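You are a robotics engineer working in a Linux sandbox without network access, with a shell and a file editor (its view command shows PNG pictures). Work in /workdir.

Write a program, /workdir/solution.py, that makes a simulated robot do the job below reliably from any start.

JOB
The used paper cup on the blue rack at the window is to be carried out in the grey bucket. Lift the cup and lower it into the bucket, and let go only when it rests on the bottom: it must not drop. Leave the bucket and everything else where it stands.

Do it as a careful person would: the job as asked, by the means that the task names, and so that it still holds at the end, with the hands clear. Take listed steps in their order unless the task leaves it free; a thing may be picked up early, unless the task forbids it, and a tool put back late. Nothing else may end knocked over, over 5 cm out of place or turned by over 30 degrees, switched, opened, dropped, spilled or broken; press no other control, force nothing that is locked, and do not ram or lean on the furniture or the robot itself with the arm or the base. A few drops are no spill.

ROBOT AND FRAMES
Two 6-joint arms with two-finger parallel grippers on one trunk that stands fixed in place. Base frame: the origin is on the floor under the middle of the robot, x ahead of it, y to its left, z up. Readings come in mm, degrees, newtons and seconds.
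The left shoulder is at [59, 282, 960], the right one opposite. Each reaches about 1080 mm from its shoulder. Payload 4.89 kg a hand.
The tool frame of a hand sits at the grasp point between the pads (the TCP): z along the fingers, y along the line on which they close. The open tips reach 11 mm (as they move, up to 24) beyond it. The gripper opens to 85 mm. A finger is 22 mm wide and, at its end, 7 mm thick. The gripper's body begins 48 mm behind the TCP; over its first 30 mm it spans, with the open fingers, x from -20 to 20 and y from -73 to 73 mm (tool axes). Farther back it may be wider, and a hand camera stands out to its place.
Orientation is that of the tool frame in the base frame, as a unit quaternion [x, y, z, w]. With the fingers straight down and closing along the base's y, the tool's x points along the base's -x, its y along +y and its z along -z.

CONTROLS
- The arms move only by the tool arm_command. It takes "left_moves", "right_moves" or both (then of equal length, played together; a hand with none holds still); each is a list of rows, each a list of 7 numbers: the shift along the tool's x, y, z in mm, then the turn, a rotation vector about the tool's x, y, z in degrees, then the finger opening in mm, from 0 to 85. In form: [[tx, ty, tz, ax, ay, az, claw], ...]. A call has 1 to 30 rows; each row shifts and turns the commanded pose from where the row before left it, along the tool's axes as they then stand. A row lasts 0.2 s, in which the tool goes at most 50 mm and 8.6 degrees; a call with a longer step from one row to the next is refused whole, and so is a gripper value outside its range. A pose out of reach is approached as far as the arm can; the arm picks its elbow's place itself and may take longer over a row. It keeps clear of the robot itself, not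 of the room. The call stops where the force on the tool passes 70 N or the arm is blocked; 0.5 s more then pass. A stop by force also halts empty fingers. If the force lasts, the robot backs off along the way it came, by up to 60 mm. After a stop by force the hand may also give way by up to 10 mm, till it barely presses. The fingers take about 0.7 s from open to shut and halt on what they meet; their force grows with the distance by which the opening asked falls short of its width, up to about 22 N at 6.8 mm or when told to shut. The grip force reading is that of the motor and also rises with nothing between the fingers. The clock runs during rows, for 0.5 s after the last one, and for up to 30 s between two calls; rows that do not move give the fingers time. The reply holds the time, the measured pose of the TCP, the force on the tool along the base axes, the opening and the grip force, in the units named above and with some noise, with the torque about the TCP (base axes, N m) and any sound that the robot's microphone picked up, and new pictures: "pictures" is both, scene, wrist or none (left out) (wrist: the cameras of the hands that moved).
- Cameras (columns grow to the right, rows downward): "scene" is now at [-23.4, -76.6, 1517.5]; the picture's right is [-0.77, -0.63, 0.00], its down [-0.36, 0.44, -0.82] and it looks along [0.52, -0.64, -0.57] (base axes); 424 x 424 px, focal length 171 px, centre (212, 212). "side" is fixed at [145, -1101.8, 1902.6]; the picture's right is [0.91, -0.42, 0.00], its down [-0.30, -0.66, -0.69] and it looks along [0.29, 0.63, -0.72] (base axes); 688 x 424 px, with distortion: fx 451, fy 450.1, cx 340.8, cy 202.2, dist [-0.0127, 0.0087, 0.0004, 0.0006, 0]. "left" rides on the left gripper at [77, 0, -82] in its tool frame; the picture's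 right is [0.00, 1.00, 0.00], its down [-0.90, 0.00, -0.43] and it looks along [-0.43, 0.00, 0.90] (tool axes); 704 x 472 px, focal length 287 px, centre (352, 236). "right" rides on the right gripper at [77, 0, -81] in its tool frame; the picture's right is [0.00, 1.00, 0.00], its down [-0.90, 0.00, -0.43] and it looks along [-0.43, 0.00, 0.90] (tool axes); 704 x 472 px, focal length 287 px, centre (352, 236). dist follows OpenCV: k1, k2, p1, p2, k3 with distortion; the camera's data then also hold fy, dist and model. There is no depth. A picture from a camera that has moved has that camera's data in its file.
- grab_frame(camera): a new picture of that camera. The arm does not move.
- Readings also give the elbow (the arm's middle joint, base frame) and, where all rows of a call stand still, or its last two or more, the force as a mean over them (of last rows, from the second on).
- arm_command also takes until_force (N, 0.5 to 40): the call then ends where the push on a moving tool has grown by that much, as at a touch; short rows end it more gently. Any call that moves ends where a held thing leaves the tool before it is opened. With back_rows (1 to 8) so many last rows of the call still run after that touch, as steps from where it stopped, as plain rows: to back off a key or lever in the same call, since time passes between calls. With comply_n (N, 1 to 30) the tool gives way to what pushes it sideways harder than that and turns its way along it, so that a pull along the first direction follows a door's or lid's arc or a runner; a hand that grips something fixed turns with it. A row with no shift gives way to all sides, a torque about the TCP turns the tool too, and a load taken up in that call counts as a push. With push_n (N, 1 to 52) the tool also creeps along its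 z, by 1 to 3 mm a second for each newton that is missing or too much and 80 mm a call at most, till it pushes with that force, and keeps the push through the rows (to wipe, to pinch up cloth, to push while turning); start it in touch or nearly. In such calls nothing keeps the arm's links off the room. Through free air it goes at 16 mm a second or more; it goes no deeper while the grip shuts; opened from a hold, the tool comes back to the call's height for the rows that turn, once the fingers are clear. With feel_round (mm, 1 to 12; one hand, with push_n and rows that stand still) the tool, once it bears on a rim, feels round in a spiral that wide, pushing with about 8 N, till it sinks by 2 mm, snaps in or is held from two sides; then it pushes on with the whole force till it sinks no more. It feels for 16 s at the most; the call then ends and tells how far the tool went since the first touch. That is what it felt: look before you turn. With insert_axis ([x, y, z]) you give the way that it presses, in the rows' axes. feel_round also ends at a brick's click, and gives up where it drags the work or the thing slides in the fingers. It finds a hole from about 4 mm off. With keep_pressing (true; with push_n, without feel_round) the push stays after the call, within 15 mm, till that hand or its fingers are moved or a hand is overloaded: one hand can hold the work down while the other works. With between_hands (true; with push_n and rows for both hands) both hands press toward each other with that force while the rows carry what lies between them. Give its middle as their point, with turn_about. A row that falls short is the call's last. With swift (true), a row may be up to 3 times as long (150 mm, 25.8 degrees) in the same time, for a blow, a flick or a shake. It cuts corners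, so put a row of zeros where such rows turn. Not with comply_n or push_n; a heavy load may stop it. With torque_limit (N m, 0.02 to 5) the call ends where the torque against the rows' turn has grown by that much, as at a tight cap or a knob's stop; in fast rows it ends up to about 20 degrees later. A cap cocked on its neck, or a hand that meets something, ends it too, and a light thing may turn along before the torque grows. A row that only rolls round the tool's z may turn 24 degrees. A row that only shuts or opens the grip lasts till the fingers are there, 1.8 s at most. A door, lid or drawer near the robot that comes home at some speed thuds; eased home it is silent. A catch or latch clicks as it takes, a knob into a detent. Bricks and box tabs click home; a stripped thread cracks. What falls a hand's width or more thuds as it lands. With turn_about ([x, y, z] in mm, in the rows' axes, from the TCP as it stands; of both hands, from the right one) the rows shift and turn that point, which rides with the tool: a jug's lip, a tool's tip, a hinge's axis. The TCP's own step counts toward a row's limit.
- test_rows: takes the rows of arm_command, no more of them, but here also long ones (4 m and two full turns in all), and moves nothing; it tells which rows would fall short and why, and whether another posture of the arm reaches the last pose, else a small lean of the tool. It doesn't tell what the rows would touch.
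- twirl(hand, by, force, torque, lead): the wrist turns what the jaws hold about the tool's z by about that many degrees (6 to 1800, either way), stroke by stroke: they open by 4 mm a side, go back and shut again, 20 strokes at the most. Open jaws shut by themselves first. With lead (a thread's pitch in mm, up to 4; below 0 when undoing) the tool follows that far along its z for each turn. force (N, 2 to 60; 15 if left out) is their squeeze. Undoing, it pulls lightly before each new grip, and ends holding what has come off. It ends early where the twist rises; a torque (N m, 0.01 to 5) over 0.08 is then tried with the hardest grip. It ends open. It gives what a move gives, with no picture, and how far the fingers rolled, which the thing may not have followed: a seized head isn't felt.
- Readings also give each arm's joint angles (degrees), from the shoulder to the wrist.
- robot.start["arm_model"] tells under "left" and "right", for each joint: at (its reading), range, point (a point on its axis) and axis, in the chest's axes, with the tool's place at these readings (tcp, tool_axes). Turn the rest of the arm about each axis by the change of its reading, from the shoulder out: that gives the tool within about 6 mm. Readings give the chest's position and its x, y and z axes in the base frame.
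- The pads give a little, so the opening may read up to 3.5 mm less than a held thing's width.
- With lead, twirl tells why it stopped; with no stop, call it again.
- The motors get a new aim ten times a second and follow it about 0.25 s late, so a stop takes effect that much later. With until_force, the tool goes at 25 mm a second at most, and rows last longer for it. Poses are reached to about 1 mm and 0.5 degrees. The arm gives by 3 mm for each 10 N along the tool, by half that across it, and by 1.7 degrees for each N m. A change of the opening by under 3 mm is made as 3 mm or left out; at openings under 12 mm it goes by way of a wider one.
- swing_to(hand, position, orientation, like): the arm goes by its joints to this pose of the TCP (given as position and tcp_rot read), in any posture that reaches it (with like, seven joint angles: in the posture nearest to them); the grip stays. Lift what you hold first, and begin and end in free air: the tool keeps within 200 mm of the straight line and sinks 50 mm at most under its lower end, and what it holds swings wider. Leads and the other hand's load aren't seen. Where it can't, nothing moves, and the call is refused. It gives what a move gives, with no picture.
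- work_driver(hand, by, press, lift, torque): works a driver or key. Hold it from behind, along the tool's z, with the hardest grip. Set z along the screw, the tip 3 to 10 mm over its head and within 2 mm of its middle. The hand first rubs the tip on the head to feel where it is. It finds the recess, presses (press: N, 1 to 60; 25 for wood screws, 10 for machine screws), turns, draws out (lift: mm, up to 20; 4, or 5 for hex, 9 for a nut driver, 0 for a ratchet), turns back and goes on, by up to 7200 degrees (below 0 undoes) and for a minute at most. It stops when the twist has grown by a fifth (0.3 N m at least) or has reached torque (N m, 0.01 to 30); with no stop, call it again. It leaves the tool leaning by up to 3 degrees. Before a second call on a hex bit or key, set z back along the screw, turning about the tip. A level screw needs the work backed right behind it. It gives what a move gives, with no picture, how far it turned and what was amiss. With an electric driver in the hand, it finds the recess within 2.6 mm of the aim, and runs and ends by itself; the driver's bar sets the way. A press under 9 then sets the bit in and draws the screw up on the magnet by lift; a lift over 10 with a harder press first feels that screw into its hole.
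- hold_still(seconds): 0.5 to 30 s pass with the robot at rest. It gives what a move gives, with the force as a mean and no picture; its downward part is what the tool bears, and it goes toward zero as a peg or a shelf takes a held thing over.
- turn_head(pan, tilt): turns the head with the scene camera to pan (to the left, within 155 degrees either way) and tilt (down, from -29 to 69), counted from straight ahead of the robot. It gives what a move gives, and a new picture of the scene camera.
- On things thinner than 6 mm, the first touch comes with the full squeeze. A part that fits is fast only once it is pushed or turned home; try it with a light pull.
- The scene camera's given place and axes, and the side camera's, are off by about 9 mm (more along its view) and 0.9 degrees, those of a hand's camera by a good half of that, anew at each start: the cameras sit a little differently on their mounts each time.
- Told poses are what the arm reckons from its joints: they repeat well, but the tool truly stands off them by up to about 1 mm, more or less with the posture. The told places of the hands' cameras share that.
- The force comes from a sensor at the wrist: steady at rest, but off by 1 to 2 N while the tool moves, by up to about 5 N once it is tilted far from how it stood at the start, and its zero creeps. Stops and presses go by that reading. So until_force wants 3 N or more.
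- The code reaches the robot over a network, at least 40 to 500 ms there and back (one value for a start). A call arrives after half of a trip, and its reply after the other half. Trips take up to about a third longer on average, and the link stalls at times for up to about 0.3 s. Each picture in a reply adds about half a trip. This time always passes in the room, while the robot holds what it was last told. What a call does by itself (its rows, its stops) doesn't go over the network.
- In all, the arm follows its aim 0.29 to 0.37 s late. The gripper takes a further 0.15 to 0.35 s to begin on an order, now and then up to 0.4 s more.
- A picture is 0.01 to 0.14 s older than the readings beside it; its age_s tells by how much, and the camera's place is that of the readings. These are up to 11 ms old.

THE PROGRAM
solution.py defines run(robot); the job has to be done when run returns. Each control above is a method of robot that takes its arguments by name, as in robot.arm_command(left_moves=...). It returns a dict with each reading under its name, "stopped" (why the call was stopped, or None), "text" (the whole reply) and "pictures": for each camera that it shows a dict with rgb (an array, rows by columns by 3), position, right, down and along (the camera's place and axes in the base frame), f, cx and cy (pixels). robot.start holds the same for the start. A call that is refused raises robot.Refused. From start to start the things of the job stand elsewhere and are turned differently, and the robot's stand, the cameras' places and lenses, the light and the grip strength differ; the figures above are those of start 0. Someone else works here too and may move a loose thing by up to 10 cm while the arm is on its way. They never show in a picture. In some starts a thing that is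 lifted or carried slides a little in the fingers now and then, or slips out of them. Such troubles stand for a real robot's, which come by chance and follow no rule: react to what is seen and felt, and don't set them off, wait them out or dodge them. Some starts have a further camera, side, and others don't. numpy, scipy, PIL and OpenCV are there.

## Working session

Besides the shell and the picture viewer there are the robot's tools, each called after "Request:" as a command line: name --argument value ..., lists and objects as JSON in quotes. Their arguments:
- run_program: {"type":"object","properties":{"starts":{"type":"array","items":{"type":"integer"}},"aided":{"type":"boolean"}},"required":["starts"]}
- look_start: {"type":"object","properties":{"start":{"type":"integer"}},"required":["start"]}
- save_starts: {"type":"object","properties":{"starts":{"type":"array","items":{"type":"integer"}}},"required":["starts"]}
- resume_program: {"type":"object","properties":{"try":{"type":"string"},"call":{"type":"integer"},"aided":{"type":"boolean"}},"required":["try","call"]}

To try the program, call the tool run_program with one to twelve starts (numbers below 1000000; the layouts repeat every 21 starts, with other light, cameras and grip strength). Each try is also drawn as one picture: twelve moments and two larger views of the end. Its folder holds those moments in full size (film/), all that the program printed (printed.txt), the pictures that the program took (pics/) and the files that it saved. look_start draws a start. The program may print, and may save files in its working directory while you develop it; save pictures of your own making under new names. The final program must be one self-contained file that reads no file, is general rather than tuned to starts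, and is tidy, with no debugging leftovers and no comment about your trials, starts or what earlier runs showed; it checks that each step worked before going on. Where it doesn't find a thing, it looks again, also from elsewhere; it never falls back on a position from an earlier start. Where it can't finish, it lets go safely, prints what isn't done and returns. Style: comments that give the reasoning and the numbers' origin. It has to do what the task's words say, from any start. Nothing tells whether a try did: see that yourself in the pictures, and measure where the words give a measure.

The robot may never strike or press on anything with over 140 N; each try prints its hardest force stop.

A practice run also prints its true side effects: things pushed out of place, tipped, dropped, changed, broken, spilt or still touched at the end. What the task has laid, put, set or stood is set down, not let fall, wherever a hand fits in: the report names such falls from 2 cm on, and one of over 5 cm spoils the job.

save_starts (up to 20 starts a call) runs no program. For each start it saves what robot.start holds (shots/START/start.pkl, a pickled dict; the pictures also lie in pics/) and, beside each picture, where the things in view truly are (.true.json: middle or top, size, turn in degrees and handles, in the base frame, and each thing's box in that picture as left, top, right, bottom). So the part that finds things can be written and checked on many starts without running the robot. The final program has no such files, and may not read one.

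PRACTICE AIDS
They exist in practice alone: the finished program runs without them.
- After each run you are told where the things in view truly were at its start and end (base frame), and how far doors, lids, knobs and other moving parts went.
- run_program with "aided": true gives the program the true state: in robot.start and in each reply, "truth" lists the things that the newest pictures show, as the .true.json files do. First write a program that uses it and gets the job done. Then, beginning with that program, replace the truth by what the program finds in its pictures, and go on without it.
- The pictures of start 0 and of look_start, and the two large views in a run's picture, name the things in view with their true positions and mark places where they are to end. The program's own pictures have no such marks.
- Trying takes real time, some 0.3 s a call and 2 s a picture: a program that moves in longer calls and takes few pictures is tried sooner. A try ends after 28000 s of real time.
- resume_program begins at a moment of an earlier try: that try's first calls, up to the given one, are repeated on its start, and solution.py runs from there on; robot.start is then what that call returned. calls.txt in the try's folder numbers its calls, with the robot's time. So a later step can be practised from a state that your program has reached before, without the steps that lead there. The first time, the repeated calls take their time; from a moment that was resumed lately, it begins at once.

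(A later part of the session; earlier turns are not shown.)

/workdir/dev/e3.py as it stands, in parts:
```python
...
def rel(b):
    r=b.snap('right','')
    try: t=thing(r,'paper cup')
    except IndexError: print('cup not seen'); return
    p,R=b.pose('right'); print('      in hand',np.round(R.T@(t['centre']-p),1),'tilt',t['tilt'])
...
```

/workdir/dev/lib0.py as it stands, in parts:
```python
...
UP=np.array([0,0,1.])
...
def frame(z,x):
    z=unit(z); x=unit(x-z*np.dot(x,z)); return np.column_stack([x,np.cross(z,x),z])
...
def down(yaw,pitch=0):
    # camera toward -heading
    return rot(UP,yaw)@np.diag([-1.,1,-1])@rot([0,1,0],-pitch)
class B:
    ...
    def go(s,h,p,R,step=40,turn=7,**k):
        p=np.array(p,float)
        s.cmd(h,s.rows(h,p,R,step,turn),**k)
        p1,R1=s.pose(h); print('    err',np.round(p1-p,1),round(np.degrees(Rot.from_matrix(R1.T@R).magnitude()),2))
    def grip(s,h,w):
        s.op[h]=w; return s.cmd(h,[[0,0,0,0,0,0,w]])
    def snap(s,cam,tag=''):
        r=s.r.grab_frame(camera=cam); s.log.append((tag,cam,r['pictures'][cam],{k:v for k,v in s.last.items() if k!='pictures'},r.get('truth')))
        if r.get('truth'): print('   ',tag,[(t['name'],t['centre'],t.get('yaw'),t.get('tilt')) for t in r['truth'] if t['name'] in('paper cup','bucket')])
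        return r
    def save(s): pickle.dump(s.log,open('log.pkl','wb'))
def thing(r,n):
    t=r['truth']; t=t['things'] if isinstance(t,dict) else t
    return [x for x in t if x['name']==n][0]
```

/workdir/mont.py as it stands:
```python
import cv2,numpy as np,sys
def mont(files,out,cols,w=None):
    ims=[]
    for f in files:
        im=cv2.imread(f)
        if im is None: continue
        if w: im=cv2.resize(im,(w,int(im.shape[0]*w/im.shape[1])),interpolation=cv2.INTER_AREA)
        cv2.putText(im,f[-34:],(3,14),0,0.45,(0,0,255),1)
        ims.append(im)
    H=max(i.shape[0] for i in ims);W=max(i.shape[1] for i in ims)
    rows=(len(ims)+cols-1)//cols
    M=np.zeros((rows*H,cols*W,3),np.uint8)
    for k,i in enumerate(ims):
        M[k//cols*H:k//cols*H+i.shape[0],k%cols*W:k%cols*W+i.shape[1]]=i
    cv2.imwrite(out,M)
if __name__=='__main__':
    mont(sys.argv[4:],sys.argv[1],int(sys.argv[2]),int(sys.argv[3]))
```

Request:
run_program --starts '[1,2,3,4,5,6]' --aided true

```text
start 1: the program ran to its end; ended at 40 s after 28 calls; force stops 0; side effects: none; picture: runs/005_start1/film.png
truly, at the start (base frame, mm): paper cup middle [593.0, -9.0, 1036.0], turned 176.0 degrees; bucket middle [691.0, -230.0, 1102.0], turned -171.0 degrees; bucket handle middle [670.0, -99.0, 1208.0], turned to 93.0 degrees (shut 93.0, open -93.0)
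truly, at the end (base frame, mm): paper cup middle [690.0, -242.0, 1040.0], turned 147.0 degrees; bucket middle [691.0, -230.0, 1102.0], turned -171.0 degrees; bucket handle middle [670.0, -99.0, 1208.0], turned to 93.0 degrees (shut 93.0, open -93.0)
truly, parts that move: bucket handle turns from 93 (shut) to -93 (open) degrees: 93 at the start, 93 to 93 on the way, 93 at the end
7] F [0.3, 0.0, -0.9] T [0.02, 0.02, 0.0] w 43.9 0.1 stop None
    hover [('paper cup', [561.0, 58.0, 1036.0], 175.0, 0), ('bucket', [691.0, -230.0, 1102.0], -171.0, 0)]
14.2 right [528.3, 36.9, 1094.1] F [0.4, 0.7, -0.2] T [-0.09, 0.06, 0.01] w 43.9 0.0 stop None
     [('paper cup', [561.0, 58.0, 1036.0], 175.0, 0), ('bucket', [691.0, -230.0, 1102.0], -171.0, 0)]
      in hand [ 0.1 31.6 62.4] tilt 0
16.6 right [528.3, 37.0, 1094.0] F [0.3, 0.4, 1.1] T [0.0, 0.02, 0.01] w 5.6 41.5 stop None
     [('paper cup', [560.0, 57.0, 1036.0], 175.0, 0), ('bucket', [691.0, -230.0, 1102.0], -171.0, 0)]
      in hand [-0.2 29.9 62.2] tilt 0
18.4 right [528.3, 37.2, 1133.9] F [0.1, 0.1, -0.6] T [-0.02, 0.0, -0.01] w 5.6 41.2 stop None
     [('paper cup', [560.0, 57.0, 1076.0], 175.0, 1), ('bucket', [691.0, -230.0, 1102.0], -171.0, 0)]
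      in hand [-0.5 30.  62. ] tilt 1
21.7 right [524.4, 34.7, 1384.3] F [-0.3, 0.3, -1.4] T [-0.02, -0.08, -0.01] w 5.6 41.6 stop None
     [('paper cup', [561.0, 57.0, 1330.0], 174.0, 5), ('bucket', [691.0, -230.0, 1102.0], -171.0, 0)]
      in hand [-0.6 29.7 62.5] tilt 5
26.2 right [653.0, -247.6, 1387.7] F [-0.2, 0.7, -0.8] T [-0.09, -0.05, -0.01] w 5.6 41.8 stop None
     [('paper cup', [692.0, -245.0, 1331.0], 146.0, 2), ('bucket', [691.0, -230.0, 1102.0], -171.0, 0)]
      in hand [ 0.3 29.5 62.2] tilt 2
29.4 right [653.2, -246.0, 1138.6] F [0.0, 0.6, -0.2] T [-0.08, -0.02, 0.01] w 5.6 41.9 stop None
     [('paper cup', [690.0, -243.0, 1081.0], 146.0, 1), ('bucket', [691.0, -230.0, 1102.0], -171.0, 0)]
      in hand [ 0.  29.7 61.6] tilt 1
33.9 right [653.4, -245.5, 1098.3] F [0.7, 0.4, 0.0] T [-0.04, 0.04, 0.01] w 5.6 41.4 stop stopped in row 17 (right hand): the force on the tool changed by as much as was asked; the commanded pose now lies on the row's line, as far along as the tool got
    err [ 0.2  0.5 14.7] 0.16
     [('paper cup', [691.0, -243.0, 1040.0], 146.0, 1), ('bucket', [691.0, -230.0, 1102.0], -171.0, 0)]
      in hand [-0.5 30.2 62.5] tilt 1
35.9 right [653.4, -245.5, 1098.3] F [0.4, 0.6, -0.5] T [-0.06, 0.03, 0.0] w 30.1 0.0 stop None
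     [('paper cup', [690.0, -242.0, 1040.0], 147.0, 0), ('bucket', [691.0, -230.0, 1102.0], -171.0, 0)]
      in hand [ 0.5 29.3 62.4] tilt 0
39.3 right [653.2, -246.7, 1387.4] F [0.2, 0.3, -1.3] T [-0.03, -0.03, -0.01] w 30.1 0.0 stop None
     [('paper cup', [690.0, -242.0, 1040.0], 147.0, 0), ('bucket', [691.0, -230.0, 1102.0], -171.0, 0)]
      in hand [  3.1 -17.3 348.9] tilt 0

start 2: the program ran to its end; ended at 29 s after 24 calls; force stops 0; side effects: none; picture: runs/005_start2/film.png
truly, at the start (base frame, mm): paper cup middle [603.0, 201.0, 1036.0], turned -76.0 degrees; bucket middle [653.0, -120.0, 1102.0], turned -163.0 degrees; bucket handle middle [615.0, 7.0, 1208.0], turned to 93.0 degrees (shut 93.0, open -93.0)
truly, at the end (base frame, mm): paper cup middle [654.0, -135.0, 1040.0], turned -101.0 degrees; bucket middle [653.0, -120.0, 1102.0], turned -163.0 degrees; bucket handle middle [615.0, 7.0, 1208.0], turned to 93.0 degrees (shut 93.0, open -93.0)
truly, parts that move: bucket handle turns from 93 (shut) to -93 (open) degrees: 93 at the start, 93 to 93 on the way, 93 at the end
 [0.0, 0.4, 0.8] T [-0.06, -0.01, 0.0] w 44.4 0.1 stop None
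    hover [('paper cup', [603.0, 201.0, 1036.0], -76.0, 0), ('bucket', [653.0, -120.0, 1102.0], -163.0, 0)]
8.8 right [573.1, 176.3, 1094.2] F [0.2, -0.3, 0.6] T [0.05, 0.03, 0.03] w 44.4 0.0 stop None
     [('paper cup', [603.0, 201.0, 1036.0], -76.0, 0), ('bucket', [653.0, -120.0, 1102.0], -163.0, 0)]
      in hand [ 0.  31.8 62.3] tilt 0
11.0 right [573.0, 176.6, 1094.6] F [-0.1, 0.3, 2.9] T [0.02, -0.05, 0.0] w 5.5 38.5 stop None
     [('paper cup', [601.0, 199.0, 1036.0], -76.0, 1), ('bucket', [653.0, -120.0, 1102.0], -163.0, 0)]
      in hand [-0.5 28.4 62.5] tilt 1
12.2 right [573.2, 176.4, 1133.0] F [0.2, -0.4, -0.3] T [0.07, 0.01, 0.0] w 5.5 38.4 stop None
     [('paper cup', [601.0, 199.0, 1074.0], -76.0, 1), ('bucket', [653.0, -120.0, 1102.0], -163.0, 0)]
      in hand [-0.2 28.6 62.8] tilt 1
14.8 right [559.9, 164.3, 1372.0] F [-0.2, 0.5, 1.9] T [-0.15, 0.06, -0.02] w 5.5 38.2 stop None
     [('paper cup', [602.0, 199.0, 1330.0], -75.0, 20), ('bucket', [653.0, -120.0, 1102.0], -163.0, 0)]
      in hand [ 0.1 28.4 62.7] tilt 20
18.1 right [617.2, -144.5, 1387.4] F [0.0, 0.6, 0.3] T [-0.08, 0.02, -0.01] w 5.2 38.7 stop None
     [('paper cup', [655.0, -135.0, 1330.0], -101.0, 2), ('bucket', [653.0, -120.0, 1102.0], -163.0, 0)]
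      in hand [ 0.  28.5 63.2] tilt 2
20.7 right [619.8, -143.5, 1137.9] F [0.1, 0.1, 0.8] T [0.01, 0.03, 0.0] w 5.2 38.5 stop None
     [('paper cup', [655.0, -135.0, 1079.0], -101.0, 1), ('bucket', [653.0, -120.0, 1102.0], -163.0, 0)]
      in hand [-0.1 28.6 63. ] tilt 1
24.6 right [619.7, -143.2, 1099.0] F [0.4, -0.1, 1.6] T [0.03, 0.04, -0.02] w 5.2 38.2 stop stopped in row 16 (right hand): the force on the tool changed by as much as was asked; the commanded pose now lies on the row's line, as far along as the tool got
    err [-0.1  0.3 16.1] 0.0
     [('paper cup', [655.0, -135.0, 1040.0], -101.0, 1), ('bucket', [653.0, -120.0, 1102.0], -163.0, 0)]
      in hand [-0.4 28.6 63.1] tilt 1
26.0 right [619.7, -143.2, 1099.0] F [0.3, 0.3, 0.9] T [-0.02, 0.05, -0.01] w 29.9 0.2 stop None
     [('paper cup', [654.0, -135.0, 1040.0], -101.0, 0), ('bucket', [653.0, -120.0, 1102.0], -163.0, 0)]
      in hand [-0.1 27.6 62.9] tilt 0
28.8 right [617.2, -145.8, 1386.9] F [0.9, 0.6, 0.0] T [-0.07, 0.11, 0.0] w 29.9 0.1 stop None
     [('paper cup', [654.0, -135.0, 1040.0], -101.0, 0), ('bucket', [653.0, -120.0, 1102.0], -163.0, 0)]
      in hand [  1.4 -20.9 348.4] tilt 0

start 3: the program ran to its end; ended at 33 s after 24 calls; force stops 0; side effects: none; picture: runs/005_start3/film.png
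truly, at the start (base frame, mm): paper cup middle [565.0, 84.0, 1036.0], turned 85.0 degrees; bucket middle [848.0, -134.0, 1102.0], turned -81.0 degrees; bucket handle middle [717.0, -155.0, 1208.0], turned to 93.0 degrees (shut 93.0, open -93.0)
truly, at the end (base frame, mm): paper cup middle [848.0, -149.0, 1040.0], turned 61.0 degrees; bucket middle [848.0, -134.0, 1102.0], turned -81.0 degrees; bucket handle middle [717.0, -155.0, 1208.0], turned to 93.0 degrees (shut 93.0, open -93.0)
truly, parts that move: bucket handle turns from 93 (shut) to -93 (open) degrees: 93 at the start, 93 to 93 on the way, 93 at the end
ht [534.0, 61.7, 1164.4] F [-0.2, -0.3, 0.7] T [0.04, -0.03, 0.02] w 44.0 0.0 stop None
    hover [('paper cup', [565.0, 84.0, 1036.0], 85.0, 0), ('bucket', [848.0, -134.0, 1102.0], -81.0, 0)]
9.5 right [533.3, 62.2, 1093.6] F [0.0, -0.1, 0.5] T [0.0, -0.01, 0.03] w 44.0 0.1 stop None
     [('paper cup', [565.0, 84.0, 1036.0], 85.0, 0), ('bucket', [848.0, -134.0, 1102.0], -81.0, 0)]
      in hand [ 0.4 31.  62. ] tilt 0
11.6 right [533.3, 62.3, 1093.6] F [-0.1, 0.0, 1.5] T [-0.01, -0.01, 0.02] w 6.8 35.4 stop None
     [('paper cup', [564.0, 83.0, 1036.0], 85.0, 0), ('bucket', [848.0, -134.0, 1102.0], -81.0, 0)]
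      in hand [ 0.1 29.4 61.9] tilt 0
13.1 right [533.7, 62.4, 1133.7] F [0.4, -0.5, 0.2] T [0.06, 0.05, 0.02] w 6.8 35.9 stop None
     [('paper cup', [564.0, 83.0, 1076.0], 85.0, 1), ('bucket', [848.0, -134.0, 1102.0], -81.0, 0)]
      in hand [ 0.1 29.9 61.5] tilt 1
16.0 right [525.8, 57.7, 1383.5] F [-0.1, -0.4, 0.2] T [0.04, -0.02, 0.03] w 6.8 36.0 stop None
     [('paper cup', [563.0, 83.0, 1332.0], 85.0, 7), ('bucket', [848.0, -134.0, 1102.0], -81.0, 0)]
      in hand [ 0.  30.2 61.3] tilt 7
20.3 right [794.6, -157.6, 1369.2] F [0.8, -0.9, 0.8] T [0.09, 0.12, 0.09] w 6.8 35.8 stop None
     [('paper cup', [851.0, -148.0, 1331.0], 63.0, 23), ('bucket', [848.0, -134.0, 1102.0], -81.0, 0)]
      in hand [ 0.1 30.1 61.9] tilt 23
23.2 right [811.9, -155.3, 1139.3] F [-0.5, 0.0, 0.3] T [0.0, -0.07, 0.04] w 6.8 36.5 stop None
     [('paper cup', [848.0, -149.0, 1081.0], 61.0, 1), ('bucket', [848.0, -134.0, 1102.0], -81.0, 0)]
      in hand [-0.1 29.6 62.2] tilt 1
27.5 right [812.4, -155.2, 1098.1] F [-0.1, -0.2, 1.4] T [0.01, 0.01, 0.03] w 6.8 35.9 stop stopped in row 17 (right hand): the force on the tool changed by as much as was asked; the commanded pose now lies on the row's line, as far along as the tool got
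    err [ 0.5  0.1 13.8] 0.11
     [('paper cup', [849.0, -149.0, 1040.0], 61.0, 1), ('bucket', [848.0, -134.0, 1102.0], -81.0, 0)]
      in hand [-0.4 30.  62.1] tilt 1
29.2 right [812.4, -155.2, 1098.0] F [0.0, -0.1, 0.7] T [0.0, 0.0, 0.03] w 29.9 0.1 stop None
     [('paper cup', [848.0, -149.0, 1040.0], 61.0, 0), ('bucket', [848.0, -134.0, 1102.0], -81.0, 0)]
      in hand [-0.  29.1 61.8] tilt 0
32.5 right [792.6, -158.9, 1369.4] F [-0.1, -1.0, 1.4] T [0.08, 0.05, 0.09] w 29.9 0.1 stop None
     [('paper cup', [848.0, -149.0, 1040.0], 61.0, 0), ('bucket', [848.0, -134.0, 1102.0], -81.0, 0)]
      in hand [  -1.  -116.6  313.2] tilt 0

start 4: the program ran to its end; ended at 39 s after 24 calls; force stops 0; side effects: none; picture: runs/005_start4/film.png
truly, at the start (base frame, mm): paper cup middle [502.0, 135.0, 1036.0], turned 165.0 degrees; bucket middle [686.0, -164.0, 1102.0], turned 142.0 degrees
truly, at the end (base frame, mm): paper cup middle [685.0, -176.0, 1040.0], turned 135.0 degrees; bucket middle [686.0, -164.0, 1102.0], turned 142.0 degrees; bucket handle middle [767.0, -59.0, 1208.0], turned to 93.0 degrees (shut 93.0, open -93.0)
truly, parts that move: bucket handle turns from 93 (shut) to -93 (open) degrees: 93 at the start, 93 to 93 on the way, 93 at the end
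8, 1163.8] F [0.1, 0.0, 0.3] T [-0.01, 0.03, 0.01] w 44.5 0.1 stop None
    hover [('paper cup', [502.0, 135.0, 1036.0], 165.0, 0), ('bucket', [686.0, -164.0, 1102.0], 142.0, 0)]
11.1 right [472.9, 109.5, 1094.2] F [0.1, 0.0, 0.1] T [0.0, 0.02, 0.01] w 44.5 0.1 stop None
     [('paper cup', [502.0, 135.0, 1036.0], 165.0, 0), ('bucket', [686.0, -164.0, 1102.0], 142.0, 0)]
      in hand [ 0.5 31.2 62.5] tilt 0
13.7 right [472.9, 109.3, 1094.6] F [0.0, -0.4, 1.0] T [0.06, 0.01, 0.01] w 6.5 24.1 stop None
     [('paper cup', [501.0, 134.0, 1036.0], 165.0, 0), ('bucket', [686.0, -164.0, 1102.0], 142.0, 0)]
      in hand [ 0.5 29.7 62.8] tilt 0
15.8 right [472.7, 110.2, 1133.9] F [-0.1, 0.0, -0.4] T [-0.02, 0.0, -0.01] w 6.5 24.0 stop None
     [('paper cup', [500.0, 135.0, 1075.0], 165.0, 1), ('bucket', [686.0, -164.0, 1102.0], 142.0, 0)]
      in hand [ 1.2 29.3 63. ] tilt 1
19.2 right [468.2, 105.6, 1383.2] F [-0.3, -0.2, -0.6] T [0.03, -0.05, 0.0] w 6.5 24.1 stop None
     [('paper cup', [501.0, 135.0, 1330.0], 165.0, 7), ('bucket', [686.0, -164.0, 1102.0], 142.0, 0)]
      in hand [ 1.1 29.2 62.6] tilt 7
24.1 right [645.8, -186.4, 1384.8] F [0.1, -0.4, -0.1] T [0.04, 0.02, 0.02] w 6.5 24.0 stop None
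     [('paper cup', [686.0, -179.0, 1329.0], 134.0, 3), ('bucket', [686.0, -164.0, 1102.0], 142.0, 0)]
      in hand [ 0.7 29.3 62.7] tilt 3
27.6 right [650.2, -183.9, 1139.0] F [-0.3, -0.1, 0.0] T [0.0, -0.03, 0.0] w 6.5 24.0 stop None
     [('paper cup', [687.0, -177.0, 1080.0], 134.0, 1), ('bucket', [686.0, -164.0, 1102.0], 142.0, 0)]
      in hand [ 0.4 29.7 63.3] tilt 1
32.3 right [649.5, -183.8, 1098.7] F [-0.1, -0.5, 0.4] T [0.07, 0.02, 0.02] w 6.5 24.3 stop stopped in row 16 (right hand): the force on the tool changed by as much as was asked; the commanded pose now lies on the row's line, as far along as the tool got
    err [-0.7  0.1 14.7] 0.0
     [('paper cup', [686.0, -177.0, 1040.0], 134.0, 1), ('bucket', [686.0, -164.0, 1102.0], 142.0, 0)]
      in hand [ 0.4 29.4 62.9] tilt 1
34.7 right [649.6, -183.8, 1098.7] F [0.1, -0.3, 0.4] T [0.02, 0.04, 0.01] w 29.9 0.0 stop None
     [('paper cup', [685.0, -176.0, 1040.0], 135.0, 0), ('bucket', [686.0, -164.0, 1102.0], 142.0, 0)]
      in hand [ 1.4 29.1 62.5] tilt 0
38.5 right [645.2, -185.0, 1386.4] F [0.0, -0.2, -0.1] T [0.01, 0.01, -0.01] w 29.9 0.1 stop None
     [('paper cup', [685.0, -176.0, 1040.0], 135.0, 0), ('bucket', [686.0, -164.0, 1102.0], 142.0, 0)]
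      in hand [  2.6 -28.  347.7] tilt 0

start 5: the program ran to its end; ended at 33 s after 26 calls; force stops 1, the hardest at 70 N; side effects: cup rack was dragged, not carried; picture: runs/005_start5/film.png
truly, at the start (base frame, mm): paper cup middle [595.0, -6.0, 1036.0], turned -16.0 degrees; bucket middle [640.0, -224.0, 1102.0], turned 2.0 degrees; bucket handle middle [644.0, -357.0, 1208.0], turned to 93.0 degrees (shut 93.0, open -93.0)
truly, at the end (base frame, mm): paper cup middle [640.0, -48.0, 1036.0], turned -17.0 degrees; bucket middle [646.0, -217.0, 1102.0], turned 0.0 degrees; bucket handle middle [647.0, -349.0, 1208.0], turned to 93.0 degrees (shut 93.0, open -93.0)
truly, parts that move: bucket handle turns from 93 (shut) to -93 (open) degrees: 93 at the start, 93 to 93 on the way, 93 at the end
63.5] F [-0.5, 0.2, 0.0] T [-0.03, -0.06, 0.0] w 44.0 0.0 stop None
    hover [('paper cup', [640.0, -48.0, 1036.0], -17.0, 0), ('bucket', [640.0, -224.0, 1102.0], 2.0, 0)]
11.5 right [603.6, -60.2, 1131.4] F [-1.1, -0.8, 5.9] T [-0.1, 0.01, -0.04] w 44.0 0.1 stop stopped in row 2 (right hand): the force on the tool passed its limit at 70 N (the readings are from after the stop); the commanded pose is now the measured one
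     [('paper cup', [640.0, -48.0, 1036.0], -17.0, 0), ('bucket', [646.0, -223.0, 1109.0], 1.0, 5)]
      in hand [-1.  26.3 99.4] tilt 0
13.3 right [603.5, -60.3, 1133.1] F [-0.8, -0.4, 7.5] T [-0.2, 0.09, -0.01] w 0.0 26.4 stop None
     [('paper cup', [640.0, -48.0, 1036.0], -17.0, 0), ('bucket', [644.0, -220.0, 1106.0], 0.0, 3)]
      in hand [ -0.7  26.1 101.1] tilt 0
14.7 right [603.8, -62.8, 1133.5] F [-1.4, -1.7, 6.4] T [-0.09, 0.0, -0.09] w 0.0 26.9 stop None
     [('paper cup', [640.0, -48.0, 1036.0], -17.0, 0), ('bucket', [646.0, -220.0, 1103.0], 1.0, 1)]
      in hand [  0.5  27.2 101.5] tilt 0
17.5 right [599.1, -64.9, 1382.6] F [-0.1, 0.5, -0.5] T [-0.08, -0.04, -0.03] w 0.0 26.5 stop None
     [('paper cup', [640.0, -48.0, 1036.0], -17.0, 0), ('bucket', [646.0, -217.0, 1102.0], 0.0, 0)]
      in hand [ -1.6 -36.2 347.5] tilt 0
20.1 right [608.1, -235.6, 1389.7] F [0.3, -0.1, -0.4] T [0.0, 0.03, 0.0] w 0.0 27.4 stop None
     [('paper cup', [640.0, -48.0, 1036.0], -17.0, 0), ('bucket', [646.0, -217.0, 1102.0], 0.0, 0)]
      in hand [184.4   6.  356.8] tilt 0
22.9 right [610.1, -234.5, 1139.1] F [-0.1, -0.3, -0.2] T [0.03, -0.03, -0.01] w 0.0 26.3 stop None
     [('paper cup', [640.0, -48.0, 1036.0], -17.0, 0), ('bucket', [646.0, -217.0, 1102.0], 0.0, 0)]
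      in hand [182.7  33.1 108.7] tilt 0
27.7 right [609.3, -234.7, 1083.2] F [0.3, -0.1, 0.1] T [0.02, 0.05, 0.0] w 0.0 26.9 stop None
    err [-0.8 -0.2 -0.9] 0.0
     [('paper cup', [640.0, -48.0, 1036.0], -17.0, 0), ('bucket', [646.0, -217.0, 1102.0], 0.0, 0)]
      in hand [183.   41.1  53.4] tilt 0
29.5 right [609.3, -234.7, 1083.3] F [0.2, -0.2, -0.2] T [0.04, 0.02, 0.01] w 29.9 0.1 stop None
     [('paper cup', [640.0, -48.0, 1036.0], -17.0, 0), ('bucket', [646.0, -217.0, 1102.0], 0.0, 0)]
      in hand [183.   41.1  53.5] tilt 0
32.7 right [610.3, -234.9, 1388.8] F [-0.2, 0.2, -0.3] T [-0.01, -0.02, 0.01] w 29.9 0.0 stop None
     [('paper cup', [640.0, -48.0, 1036.0], -17.0, 0), ('bucket', [646.0, -217.0, 1102.0], 0.0, 0)]
      in hand [183.8   5.3 355.7] tilt 0

start 6: the program ran to its end; ended at 31 s after 24 calls; force stops 0; side effects: none; picture: runs/005_start6/film.png
truly, at the start (base frame, mm): paper cup middle [556.0, 116.0, 1036.0], turned 137.0 degrees; bucket middle [779.0, -59.0, 1102.0], turned 84.0 degrees
truly, at the end (base frame, mm): paper cup middle [781.0, -74.0, 1040.0], turned 117.0 degrees; bucket middle [779.0, -59.0, 1102.0], turned 84.0 degrees; bucket handle middle [911.0, -73.0, 1208.0], turned to 93.0 degrees (shut 93.0, open -93.0)
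truly, parts that move: bucket handle turns from 93 (shut) to -93 (open) degrees: 93 at the start, 93 to 93 on the way, 93 at the end
]
7.2 right [525.3, 92.3, 1162.5] F [0.3, 0.3, 0.1] T [-0.04, 0.05, 0.02] w 44.0 0.0 stop None
    hover [('paper cup', [556.0, 116.0, 1036.0], 137.0, 0), ('bucket', [779.0, -59.0, 1102.0], 84.0, 0)]
8.7 right [525.3, 93.6, 1095.2] F [-0.1, 0.1, 0.6] T [-0.04, 0.0, 0.0] w 44.0 0.0 stop None
     [('paper cup', [556.0, 116.0, 1036.0], 137.0, 0), ('bucket', [779.0, -59.0, 1102.0], 84.0, 0)]
      in hand [-0.2 30.4 63.5] tilt 0
10.7 right [525.1, 93.5, 1095.5] F [-0.7, 0.4, 2.1] T [-0.05, -0.09, -0.02] w 6.7 20.9 stop None
     [('paper cup', [555.0, 116.0, 1036.0], 138.0, 1), ('bucket', [779.0, -59.0, 1102.0], 84.0, 0)]
      in hand [ 0.3 29.6 63.7] tilt 1
12.2 right [524.8, 92.6, 1133.7] F [0.3, 0.0, -0.2] T [-0.01, 0.05, 0.0] w 6.7 21.9 stop None
     [('paper cup', [554.0, 115.0, 1074.0], 138.0, 1), ('bucket', [779.0, -59.0, 1102.0], 84.0, 0)]
      in hand [ 0.4 29.6 63.6] tilt 1
15.0 right [517.6, 87.2, 1380.7] F [-0.4, 0.6, -0.1] T [-0.07, -0.05, -0.04] w 6.7 21.0 stop None
     [('paper cup', [555.0, 115.0, 1329.0], 138.0, 9), ('bucket', [779.0, -59.0, 1102.0], 84.0, 0)]
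      in hand [-0.1 29.2 63.2] tilt 9
18.3 right [730.3, -88.3, 1374.0] F [-0.7, 0.9, -0.2] T [-0.12, -0.09, -0.06] w 6.7 21.8 stop None
     [('paper cup', [783.0, -73.0, 1329.0], 117.0, 18), ('bucket', [779.0, -59.0, 1102.0], 84.0, 0)]
      in hand [-0.1 29.6 64.5] tilt 18
21.2 right [745.5, -84.3, 1139.0] F [-0.1, 0.2, 0.0] T [-0.04, 0.0, -0.01] w 6.7 21.2 stop None
     [('paper cup', [781.0, -74.0, 1079.0], 117.0, 1), ('bucket', [779.0, -59.0, 1102.0], 84.0, 0)]
      in hand [ 0.3 29.3 64.1] tilt 1
25.2 right [745.5, -84.5, 1099.5] F [-0.3, 0.6, 0.2] T [-0.06, -0.06, 0.0] w 6.7 21.4 stop stopped in row 16 (right hand): the force on the tool changed by as much as was asked; the commanded pose now lies on the row's line, as far along as the tool got
    err [ 0.  -0.2 15.5] 0.0
     [('paper cup', [781.0, -74.0, 1040.0], 117.0, 1), ('bucket', [779.0, -59.0, 1102.0], 84.0, 0)]
      in hand [ 0.5 29.4 63.6] tilt 1
27.2 right [745.6, -84.5, 1099.5] F [-0.4, 0.3, 0.0] T [-0.04, -0.07, 0.0] w 30.0 0.1 stop None
     [('paper cup', [781.0, -74.0, 1040.0], 117.0, 0), ('bucket', [779.0, -59.0, 1102.0], 84.0, 0)]
      in hand [ 0.5 29.4 63.6] tilt 0
30.3 right [730.7, -87.8, 1372.5] F [0.1, 0.8, -0.6] T [-0.08, -0.02, -0.04] w 30.0 0.0 stop None
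     [('paper cup', [781.0, -74.0, 1040.0], 117.0, 0), ('bucket', [779.0, -59.0, 1102.0], 84.0, 0)]
      in hand [ -0.8 -97.4 322.2] tilt 0
```

```bash
cd /workdir; (echo "_f=open('log.txt','w')
def print(*a): _f.write(' '.join(map(str,a))+'\n'); _f.flush()"; cat dev/lib0.py dev/e3.py) > solution.py
```

```text
(no output)
```

Request:
run_program --starts '[7,8,9,10,11,12,13,14,15,16,17,18]' --aided true

```text
start 7: the program ran to its end; ended at 31 s after 24 calls; force stops 0; side effects: none; picture: runs/006_start7/film.png
truly, at the start (base frame, mm): paper cup middle [576.0, 65.0, 1036.0], turned 175.0 degrees; bucket middle [720.0, -225.0, 1102.0], turned -32.0 degrees; bucket handle middle [650.0, -338.0, 1208.0], turned to 93.0 degrees (shut 93.0, open -93.0)
truly, at the end (base frame, mm): paper cup middle [719.0, -241.0, 1040.0], turned 144.0 degrees; bucket middle [720.0, -225.0, 1102.0], turned -32.0 degrees; bucket handle middle [650.0, -338.0, 1208.0], turned to 93.0 degrees (shut 93.0, open -93.0)
truly, parts that move: bucket handle turns from 93 (shut) to -93 (open) degrees: 93 at the start, 93 to 93 on the way, 93 at the end

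start 8: the program ran to its end; ended at 39 s after 24 calls; force stops 0; side effects: none; picture: runs/006_start8/film.png
truly, at the start (base frame, mm): paper cup middle [505.0, 222.0, 1036.0], turned -71.0 degrees; bucket middle [706.0, -160.0, 1102.0], turned -9.0 degrees; bucket handle middle [686.0, -291.0, 1208.0], turned to 93.0 degrees (shut 93.0, open -93.0)
truly, at the end (base frame, mm): paper cup middle [705.0, -174.0, 1040.0], turned -106.0 degrees; bucket middle [706.0, -160.0, 1102.0], turned -9.0 degrees; bucket handle middle [686.0, -291.0, 1208.0], turned to 93.0 degrees (shut 93.0, open -93.0)
truly, parts that move: bucket handle turns from 93 (shut) to -93 (open) degrees: 93 at the start, 93 to 93 on the way, 93 at the end

start 9: the program ran to its end; ended at 28 s after 24 calls; force stops 0; side effects: none; picture: runs/006_start9/film.png
truly, at the start (base frame, mm): paper cup middle [641.0, 148.0, 1036.0], turned 87.0 degrees; bucket middle [708.0, -93.0, 1102.0], turned -106.0 degrees; bucket handle middle [580.0, -57.0, 1208.0], turned to 93.0 degrees (shut 93.0, open -93.0)
truly, at the end (base frame, mm): paper cup middle [710.0, -107.0, 1040.0], turned 68.0 degrees; bucket middle [708.0, -93.0, 1102.0], turned -106.0 degrees; bucket handle middle [580.0, -57.0, 1208.0], turned to 93.0 degrees (shut 93.0, open -93.0)
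truly, parts that move: bucket handle turns from 93 (shut) to -93 (open) degrees: 93 at the start, 93 to 93 on the way, 93 at the end

start 10: the program ran to its end; ended at 34 s after 24 calls; force stops 0; side effects: none; picture: runs/006_start10/film.png
truly, at the start (base frame, mm): paper cup middle [471.0, 146.0, 1036.0], turned 100.0 degrees; bucket middle [790.0, -192.0, 1102.0], turned -9.0 degrees
truly, at the end (base frame, mm): paper cup middle [789.0, -206.0, 1040.0], turned 63.0 degrees; bucket middle [790.0, -192.0, 1102.0], turned -9.0 degrees; bucket handle middle [770.0, -323.0, 1208.0], turned to 93.0 degrees (shut 93.0, open -93.0); lid middle [650.0, -608.0, 1285.0], turned -90.0 degrees
truly, parts that move: bucket handle turns from 93 (shut) to -93 (open) degrees: 93 at the start, 93 to 93 on the way, 93 at the end

start 11: the program ran to its end; ended at 39 s after 24 calls; force stops 0; side effects: none; picture: runs/006_start11/film.png
truly, at the start (base frame, mm): paper cup middle [620.0, 5.0, 1036.0], turned -101.0 degrees; bucket middle [855.0, -317.0, 1102.0], turned 166.0 degrees
truly, at the end (base frame, mm): paper cup middle [851.0, -332.0, 1040.0], turned -130.0 degrees; bucket middle [855.0, -317.0, 1102.0], turned 166.0 degrees; bucket handle middle [888.0, -188.0, 1208.0], turned to 93.0 degrees (shut 93.0, open -93.0)
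truly, parts that move: bucket handle turns from 93 (shut) to -93 (open) degrees: 93 at the start, 93 to 93 on the way, 93 at the end

start 12: the program ran to its end; ended at 32 s after 24 calls; force stops 0; side effects: none; picture: runs/006_start12/film.png
truly, at the start (base frame, mm): paper cup middle [579.0, 238.0, 1036.0], turned -70.0 degrees; bucket middle [778.0, -107.0, 1102.0], turned -39.0 degrees; bucket handle middle [695.0, -211.0, 1208.0], turned to 93.0 degrees (shut 93.0, open -93.0)
truly, at the end (base frame, mm): paper cup middle [777.0, -121.0, 1040.0], turned -100.0 degrees; bucket middle [778.0, -107.0, 1102.0], turned -39.0 degrees; bucket handle middle [695.0, -211.0, 1208.0], turned to 93.0 degrees (shut 93.0, open -93.0)
truly, parts that move: bucket handle turns from 93 (shut) to -93 (open) degrees: 93 at the start, 93 to 93 on the way, 93 at the end

start 13: the program ran to its end; ended at 29 s after 24 calls; force stops 0; side effects: none; picture: runs/006_start13/film.png
truly, at the start (base frame, mm): paper cup middle [624.0, -187.0, 1036.0], turned 39.0 degrees; bucket middle [726.0, -506.0, 1102.0], turned -67.0 degrees; oil filter middle [560.0, 365.0, 1018.0], turned -90.0 degrees; oil filter middle [570.0, 205.0, 1018.0], turned -90.0 degrees; water pump box middle [680.0, 361.0, 1055.0], turned -102.0 degrees; water pump box middle [700.0, 182.0, 1055.0], turned -102.0 degrees; oil filter middle [580.0, 63.0, 1024.0], turned -90.0 degrees; bucket handle middle [604.0, -559.0, 1208.0], turned to 93.0 degrees (shut 93.0, open -93.0); belt tensioner box middle [740.0, -18.0, 1030.0], turned -102.0 degrees
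truly, at the end (base frame, mm): paper cup middle [720.0, -517.0, 1040.0], turned 9.0 degrees; bucket middle [726.0, -506.0, 1102.0], turned -67.0 degrees; bucket handle middle [604.0, -559.0, 1208.0], turned to 93.0 degrees (shut 93.0, open -93.0); lid middle [750.0, -858.0, 1285.0], turned -90.0 degrees
truly, parts that move: bucket handle turns from 93 (shut) to -93 (open) degrees: 93 at the start, 93 to 93 on the way, 93 at the end

start 14: the program ran to its end; ended at 32 s after 24 calls; force stops 0; side effects: none; picture: runs/006_start14/film.png
truly, at the start (base frame, mm): paper cup middle [564.0, 47.0, 1036.0], turned 71.0 degrees; bucket middle [693.0, -216.0, 1102.0], turned 128.0 degrees
truly, at the end (base frame, mm): paper cup middle [691.0, -230.0, 1040.0], turned 44.0 degrees; bucket middle [693.0, -216.0, 1102.0], turned 128.0 degrees; bucket handle middle [798.0, -135.0, 1208.0], turned to 93.0 degrees (shut 93.0, open -93.0)
truly, parts that move: bucket handle turns from 93 (shut) to -93 (open) degrees: 93 at the start, 93 to 93 on the way, 93 at the end

start 15: the program ran to its end; ended at 30 s after 24 calls; force stops 0; side effects: none; picture: runs/006_start15/film.png
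truly, at the start (base frame, mm): paper cup middle [567.0, -45.0, 1036.0], turned -55.0 degrees; bucket middle [667.0, -345.0, 1102.0], turned 174.0 degrees; bucket handle middle [680.0, -213.0, 1208.0], turned to 93.0 degrees (shut 93.0, open -93.0)
truly, at the end (base frame, mm): paper cup middle [663.0, -360.0, 1040.0], turned -86.0 degrees; bucket middle [667.0, -345.0, 1102.0], turned 174.0 degrees; bucket handle middle [680.0, -213.0, 1208.0], turned to 93.0 degrees (shut 93.0, open -93.0); lid middle [750.0, -758.0, 1285.0], turned -90.0 degrees
truly, parts that move: bucket handle turns from 93 (shut) to -93 (open) degrees: 93 at the start, 93 to 93 on the way, 93 at the end

start 16: the program ran to its end; ended at 37 s after 24 calls; force stops 0; side effects: none; picture: runs/006_start16/film.png
truly, at the start (base frame, mm): paper cup middle [556.0, 1.0, 1036.0], turned -53.0 degrees; bucket middle [785.0, -306.0, 1102.0], turned -116.0 degrees; bucket handle middle [666.0, -248.0, 1208.0], turned to 93.0 degrees (shut 93.0, open -93.0)
truly, at the end (base frame, mm): paper cup middle [783.0, -320.0, 1040.0], turned -83.0 degrees; bucket middle [785.0, -306.0, 1102.0], turned -116.0 degrees; bucket handle middle [666.0, -248.0, 1208.0], turned to 93.0 degrees (shut 93.0, open -93.0)
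truly, parts that move: bucket handle turns from 93 (shut) to -93 (open) degrees: 93 at the start, 93 to 93 on the way, 93 at the end

start 17: the program ran to its end; ended at 40 s after 24 calls; force stops 0; side effects: none; picture: runs/006_start17/film.png
truly, at the start (base frame, mm): paper cup middle [665.0, 164.0, 1036.0], turned -171.0 degrees; bucket middle [718.0, -146.0, 1102.0], turned -145.0 degrees; bucket handle middle [642.0, -37.0, 1208.0], turned to 93.0 degrees (shut 93.0, open -93.0)
truly, at the end (base frame, mm): paper cup middle [719.0, -160.0, 1040.0], turned 165.0 degrees; bucket middle [718.0, -146.0, 1102.0], turned -145.0 degrees; bucket handle middle [642.0, -37.0, 1208.0], turned to 93.0 degrees (shut 93.0, open -93.0)
truly, parts that move: bucket handle turns from 93 (shut) to -93 (open) degrees: 93 at the start, 93 to 93 on the way, 93 at the end

start 18: the program ran to its end; ended at 36 s after 28 calls; force stops 0; side effects: none; picture: runs/006_start18/film.png
truly, at the start (base frame, mm): paper cup middle [596.0, 204.0, 1036.0], turned -78.0 degrees; bucket middle [730.0, -78.0, 1102.0], turned -39.0 degrees; bucket handle middle [647.0, -182.0, 1208.0], turned to 93.0 degrees (shut 93.0, open -93.0)
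truly, at the end (base frame, mm): paper cup middle [733.0, -94.0, 1040.0], turned -98.0 degrees; bucket middle [730.0, -78.0, 1102.0], turned -39.0 degrees; bucket handle middle [647.0, -182.0, 1208.0], turned to 93.0 degrees (shut 93.0, open -93.0)
truly, parts that move: bucket handle turns from 93 (shut) to -93 (open) degrees: 93 at the start, 93 to 93 on the way, 93 at the end
```

```bash
cd /workdir; cat > dev/inhand.sh <<'E'
for d in "$@"; do echo -n "$d: "; grep hover $d/log.txt | sed 's/.*paper cup., \(\[[^]]*\]\).*/\1/' | uniq | tr '\n' ' '; grep "in hand" $d/log.txt | sed -n 2,7p | sed 's/.*in hand//; s/tilt.*//' | awk '{gsub(/[][]/,""); printf "(%.0f %.0f %.0f)", $1,$2,$3}'; grep -o "w [0-9.]* [0-9.]* stop stopped" $d/log.txt | head -1; done
E
bash dev/inhand.sh runs/006*
```

```text
runs/006_start10: [471.0, 146.0, 1036.0] (-1 30 62)(-0 30 62)(0 30 62)(0 30 62)(-1 30 62)(-1 30 62)w 6.5 23.8 stop stopped
runs/006_start11: [620.0, 5.0, 1036.0] (0 29 63)(0 30 62)(0 30 63)(-0 30 63)(-0 29 63)(-0 30 63)w 6.7 30.2 stop stopped
runs/006_start12: [579.0, 238.0, 1036.0] (0 30 63)(0 29 63)(-0 30 63)(0 30 62)(0 30 64)(0 29 63)w 6.1 38.9 stop stopped
runs/006_start13: [624.0, -187.0, 1036.0] (1 30 63)(0 30 63)(1 30 62)(1 30 63)(0 29 63)(-0 30 63)w 6.8 23.4 stop stopped
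runs/006_start14: [564.0, 47.0, 1036.0] (0 29 63)(1 30 63)(0 30 62)(0 29 63)(0 29 63)(0 29 63)w 5.6 31.9 stop stopped
runs/006_start15: [567.0, -45.0, 1036.0] (0 30 62)(0 30 62)(0 30 62)(1 30 62)(0 30 62)(0 30 62)w 6.8 34.5 stop stopped
runs/006_start16: [556.0, 1.0, 1036.0] (0 30 62)(0 30 62)(0 30 63)(-0 30 62)(0 30 62)(-0 30 62)w 6.7 38.6 stop stopped
runs/006_start17: [665.0, 164.0, 1036.0] (0 30 63)(-0 30 63)(0 30 63)(0 29 63)(-0 29 63)(-0 30 63)w 6.8 30.2 stop stopped
runs/006_start18: [596.0, 204.0, 1036.0] [644.0, 175.0, 1036.0] [666.0, 161.0, 1036.0] (0 29 62)(0 30 62)(0 29 61)(0 30 63)(0 30 63)(1 29 62)w 6.0 36.4 stop stopped
runs/006_start7: [576.0, 65.0, 1036.0] (-2 29 62)(-1 29 62)(-2 30 62)(-2 29 63)(-2 30 62)(-1 30 62)w 5.6 34.4 stop stopped
runs/006_start8: [505.0, 222.0, 1036.0] (-0 29 63)(0 29 64)(-0 28 63)(0 28 63)(0 29 63)(0 29 64)w 5.7 19.9 stop stopped
runs/006_start9: [641.0, 148.0, 1036.0] (0 30 62)(0 29 63)(-0 30 62)(-0 30 62)(-0 30 63)(-0 29 63)w 6.9 39.9 stop stopped
```

```bash
cd /workdir; cat > dev/head.py <<'E'
_f=open('log.txt','w')
def print(*a): _f.write(' '.join(map(str,a))+'\n'); _f.flush()
E
sed -n '1,/^def run/p' dev/e3.py | sed '$d' > dev/lib1.py
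cat > dev/e4.py <<'E'
def pair(b,p,R,base,tag):
    for s in(-.5,.5):
        b.go('right',p+R[:,1]*base*s,R); b.snap('right',tag)
def run(robot):
    b=B(robot); H='right'
    t=thing(robot.start,'paper cup'); c=np.array(t['centre']); k=np.array(thing(robot.start,'bucket')['centre'])
    b.go('left',[450,450,1426],down(0))
    b.go('left',[250,600,1420],down(30))
    b.snap('scene','s')
    pair(b,np.array([330,-330,1400.]),down(-30,30),100,'far')
    pair(b,c+[30,0,320],down(-20,0),70,'near')
    a=np.array([np.cos(np.radians(-69)),np.sin(np.radians(-69)),0])
    R=frame(-UP,-a)
    g=c.copy(); g[2]=1010
    b.go(H,g+UP*280,R); b.go(H,g+UP*90,R); b.snap(H,'hover')
    b.go(H,g,R,until_force=4); rel(b)
    for w in(78,75,72,69,66):
        b.grip(H,w); rel(b)
    b.go(H,g+UP*60,R); rel(b)
    R2=frame(-UP,[1,0,0.])
    R2=frame(-UP,[-1,0,0.])
    b.go(H,g+UP*300,R); rel(b)
    b.go(H,g+UP*300,R2); rel(b)
    b.go(H,g+UP*300,down(0,-50)); rel(b)
    b.go(H,g+UP*300,down(0,40)); rel(b)
    b.go(H,g+UP*300,R); rel(b)
    b.go(H,g+UP*20,R); rel(b)
    b.go(H,g-UP*15,R,step=3,until_force=3); rel(b)
    b.grip(H,0); rel(b)
    b.grip(H,85); rel(b)
    b.go(H,g+UP*150,R); rel(b)
    b.save()
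E
cat dev/head.py dev/lib0.py dev/lib1.py dev/e4.py > solution.py
```

```text
(no output)
```

Request:
run_program --starts '[0]' --aided true

```text
start 0: the program ran to its end; ended at 53 s after 48 calls; force stops 1, the hardest at 99 N; side effects: none; picture: runs/007_start0/film.png
truly, at the start (base frame, mm): paper cup middle [448.0, -416.0, 1005.0], turned 21.0 degrees; bucket middle [441.0, -686.0, 1102.0], turned 61.0 degrees; oil filter middle [706.0, -15.0, 1018.0], turned -135.0 degrees
truly, at the end (base frame, mm): paper cup middle [413.0, -427.0, 1005.0], turned 24.0 degrees; bucket middle [441.0, -686.0, 1102.0], turned 61.0 degrees; belt tensioner box middle [578.0, -411.0, 1030.0], turned -155.0 degrees; oil filter middle [508.0, -242.0, 1024.0], turned -135.0 degrees; water pump box middle [676.0, -243.0, 1055.0], turned -147.0 degrees; water pump box middle [762.0, -496.0, 1225.0], turned -138.0 degrees; water pump box middle [762.0, -496.0, 1055.0], turned -147.0 degrees; oil filter middle [601.0, -134.0, 1018.0], turned -135.0 degrees; bucket handle middle [558.0, -750.0, 1208.0], turned to 93.0 degrees (shut 93.0, open -93.0)
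truly, parts that move: bucket handle turns from 93 (shut) to -93 (open) degrees: 93 at the start, 93 to 93 on the way, 93 at the end
```

```bash
cd /workdir; d=$(ls -d runs/* | tail -1); grep -v "err \[" $d/log.txt | grep -v bucket | cut -c1-150 | tail -42; python3 mont.py /tmp/a.jpg 3 600 $(ls $d/pics/0*.png | grep -v 000_ | sed -n '2p;4p;6p;7p;12p;13p;17p;21p;23p')
```

```text
2.2 left [450.2, 450.0, 1425.5] F [-0.2, -0.5, 0.2] T [0.07, -0.01, 0.02] w 85.3 0.0 stop None
4.5 left [250.3, 600.3, 1420.8] F [0.2, -0.4, 1.0] T [0.06, 0.02, 0.0] w 85.3 0.0 stop None
7.0 right [304.9, -373.3, 1400.2] F [-1.6, 1.6, 1.2] T [-0.15, -0.14, -0.03] w 85.3 0.1 stop None
8.6 right [354.3, -286.8, 1399.9] F [-1.1, 0.7, 0.3] T [-0.08, -0.14, 0.01] w 85.3 0.1 stop None
10.8 right [466.1, -449.5, 1324.2] F [0.9, 0.3, 0.1] T [-0.04, 0.12, -0.01] w 85.3 0.0 stop None
12.2 right [489.9, -383.2, 1325.1] F [0.3, 0.5, 0.7] T [-0.07, 0.02, 0.0] w 85.3 0.0 stop None
14.7 right [447.9, -415.8, 1289.7] F [1.0, 0.8, 0.7] T [-0.1, 0.15, -0.02] w 85.3 0.1 stop None
16.5 right [448.4, -416.2, 1100.9] F [0.2, -0.5, 2.4] T [0.07, -0.06, -0.02] w 85.3 0.1 stop None
17.8 right [448.5, -416.1, 1100.5] F [-0.4, 0.8, 2.6] T [-0.03, 0.02, 0.02] w 85.7 0.7 stop stopped in row 1 (right hand): the force on the tool chang
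      in hand [ 0.1 -1.  95.5] tilt 84
19.4 right [449.9, -416.0, 1101.9] F [3.1, 1.4, 6.3] T [0.1, -0.14, 0.02] w 79.9 3.6 stop None
      in hand [ 0.8 -3.3 96.9] tilt 84
20.9 right [450.4, -415.9, 1103.3] F [3.9, 2.2, 6.9] T [0.11, -0.23, 0.04] w 76.8 4.7 stop None
      in hand [ 0.8 -3.3 98.3] tilt 84
22.5 right [450.0, -416.2, 1103.8] F [4.0, 1.5, 8.1] T [0.02, -0.35, -0.04] w 74.1 4.7 stop None
      in hand [ 1.4 -3.5 98.7] tilt 84
24.1 right [450.4, -416.1, 1104.3] F [4.5, 0.8, 11.3] T [0.11, -0.4, -0.06] w 71.7 4.9 stop None
      in hand [ 1.6 -4.1 99.2] tilt 84
25.8 right [450.8, -416.4, 1105.2] F [3.3, 0.4, 11.9] T [0.22, -0.51, -0.01] w 69.4 5.2 stop None
      in hand [  1.6  -4.6 100.1] tilt 84
27.7 right [448.7, -415.7, 1079.6] F [5.8, 2.3, 32.6] T [0.47, -1.32, -0.01] w 78.5 10.2 stop None
      in hand [  2.5 -40.2  73.1] tilt 84
29.9 right [457.4, -412.7, 1294.3] F [-0.1, -0.2, -0.3] T [0.02, -0.01, 0.0] w 66.0 0.1 stop None
      in hand [  0.9 -30.6 291.4] tilt 84
33.0 right [447.9, -415.9, 1310.9] F [0.5, 0.0, 0.1] T [0.01, 0.07, -0.01] w 66.0 0.0 stop None
      in hand [ 35.5 -11.7 305.8] tilt 84
35.6 right [448.6, -416.7, 1309.7] F [1.2, -1.0, 0.6] T [0.13, 0.05, -0.11] w 66.0 0.1 stop None
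      in hand [-211.2   -9.1  222.6] tilt 84
39.2 right [447.8, -415.2, 1310.4] F [-1.0, 1.7, -0.2] T [-0.16, -0.16, -0.18] w 66.0 0.1 stop None
      in hand [223.4 -12.3 211. ] tilt 84
42.6 right [448.1, -416.5, 1309.7] F [-0.2, -0.1, 0.3] T [0.0, -0.03, -0.01] w 66.0 0.1 stop None
      in hand [  1.4 -36.3 304.7] tilt 84
45.1 right [453.9, -417.6, 1075.9] F [1.2, 2.3, 3.8] T [-0.3, -0.01, -0.05] w 73.4 2.7 stop stopped in row 7 (right hand): the force on the tool passe
      in hand [  6.5 -45.3  68.5] tilt 84
46.5 right [452.0, -417.8, 1077.5] F [-1.9, 1.0, 3.8] T [-0.15, -0.13, 0.0] w 71.7 0.8 stop stopped in row 3 (right hand): the force on the tool chang
      in hand [  6.  -43.1  70.5] tilt 84
48.7 right [453.2, -417.4, 1076.2] F [0.2, 0.3, 0.7] T [-0.04, 0.03, -0.03] w 0.0 17.7 stop None
      in hand [  5.9 -43.7  69.5] tilt 84
50.7 right [453.3, -417.5, 1076.5] F [-1.4, -0.4, 0.5] T [0.02, 0.08, 0.01] w 84.3 0.0 stop None
      in hand [  6.1 -43.8  69.8] tilt 84
52.3 right [448.2, -415.5, 1159.9] F [0.3, 0.2, -0.5] T [-0.02, 0.06, -0.03] w 84.7 0.1 stop None
      in hand [  2.5 -36.6 155. ] tilt 84
```

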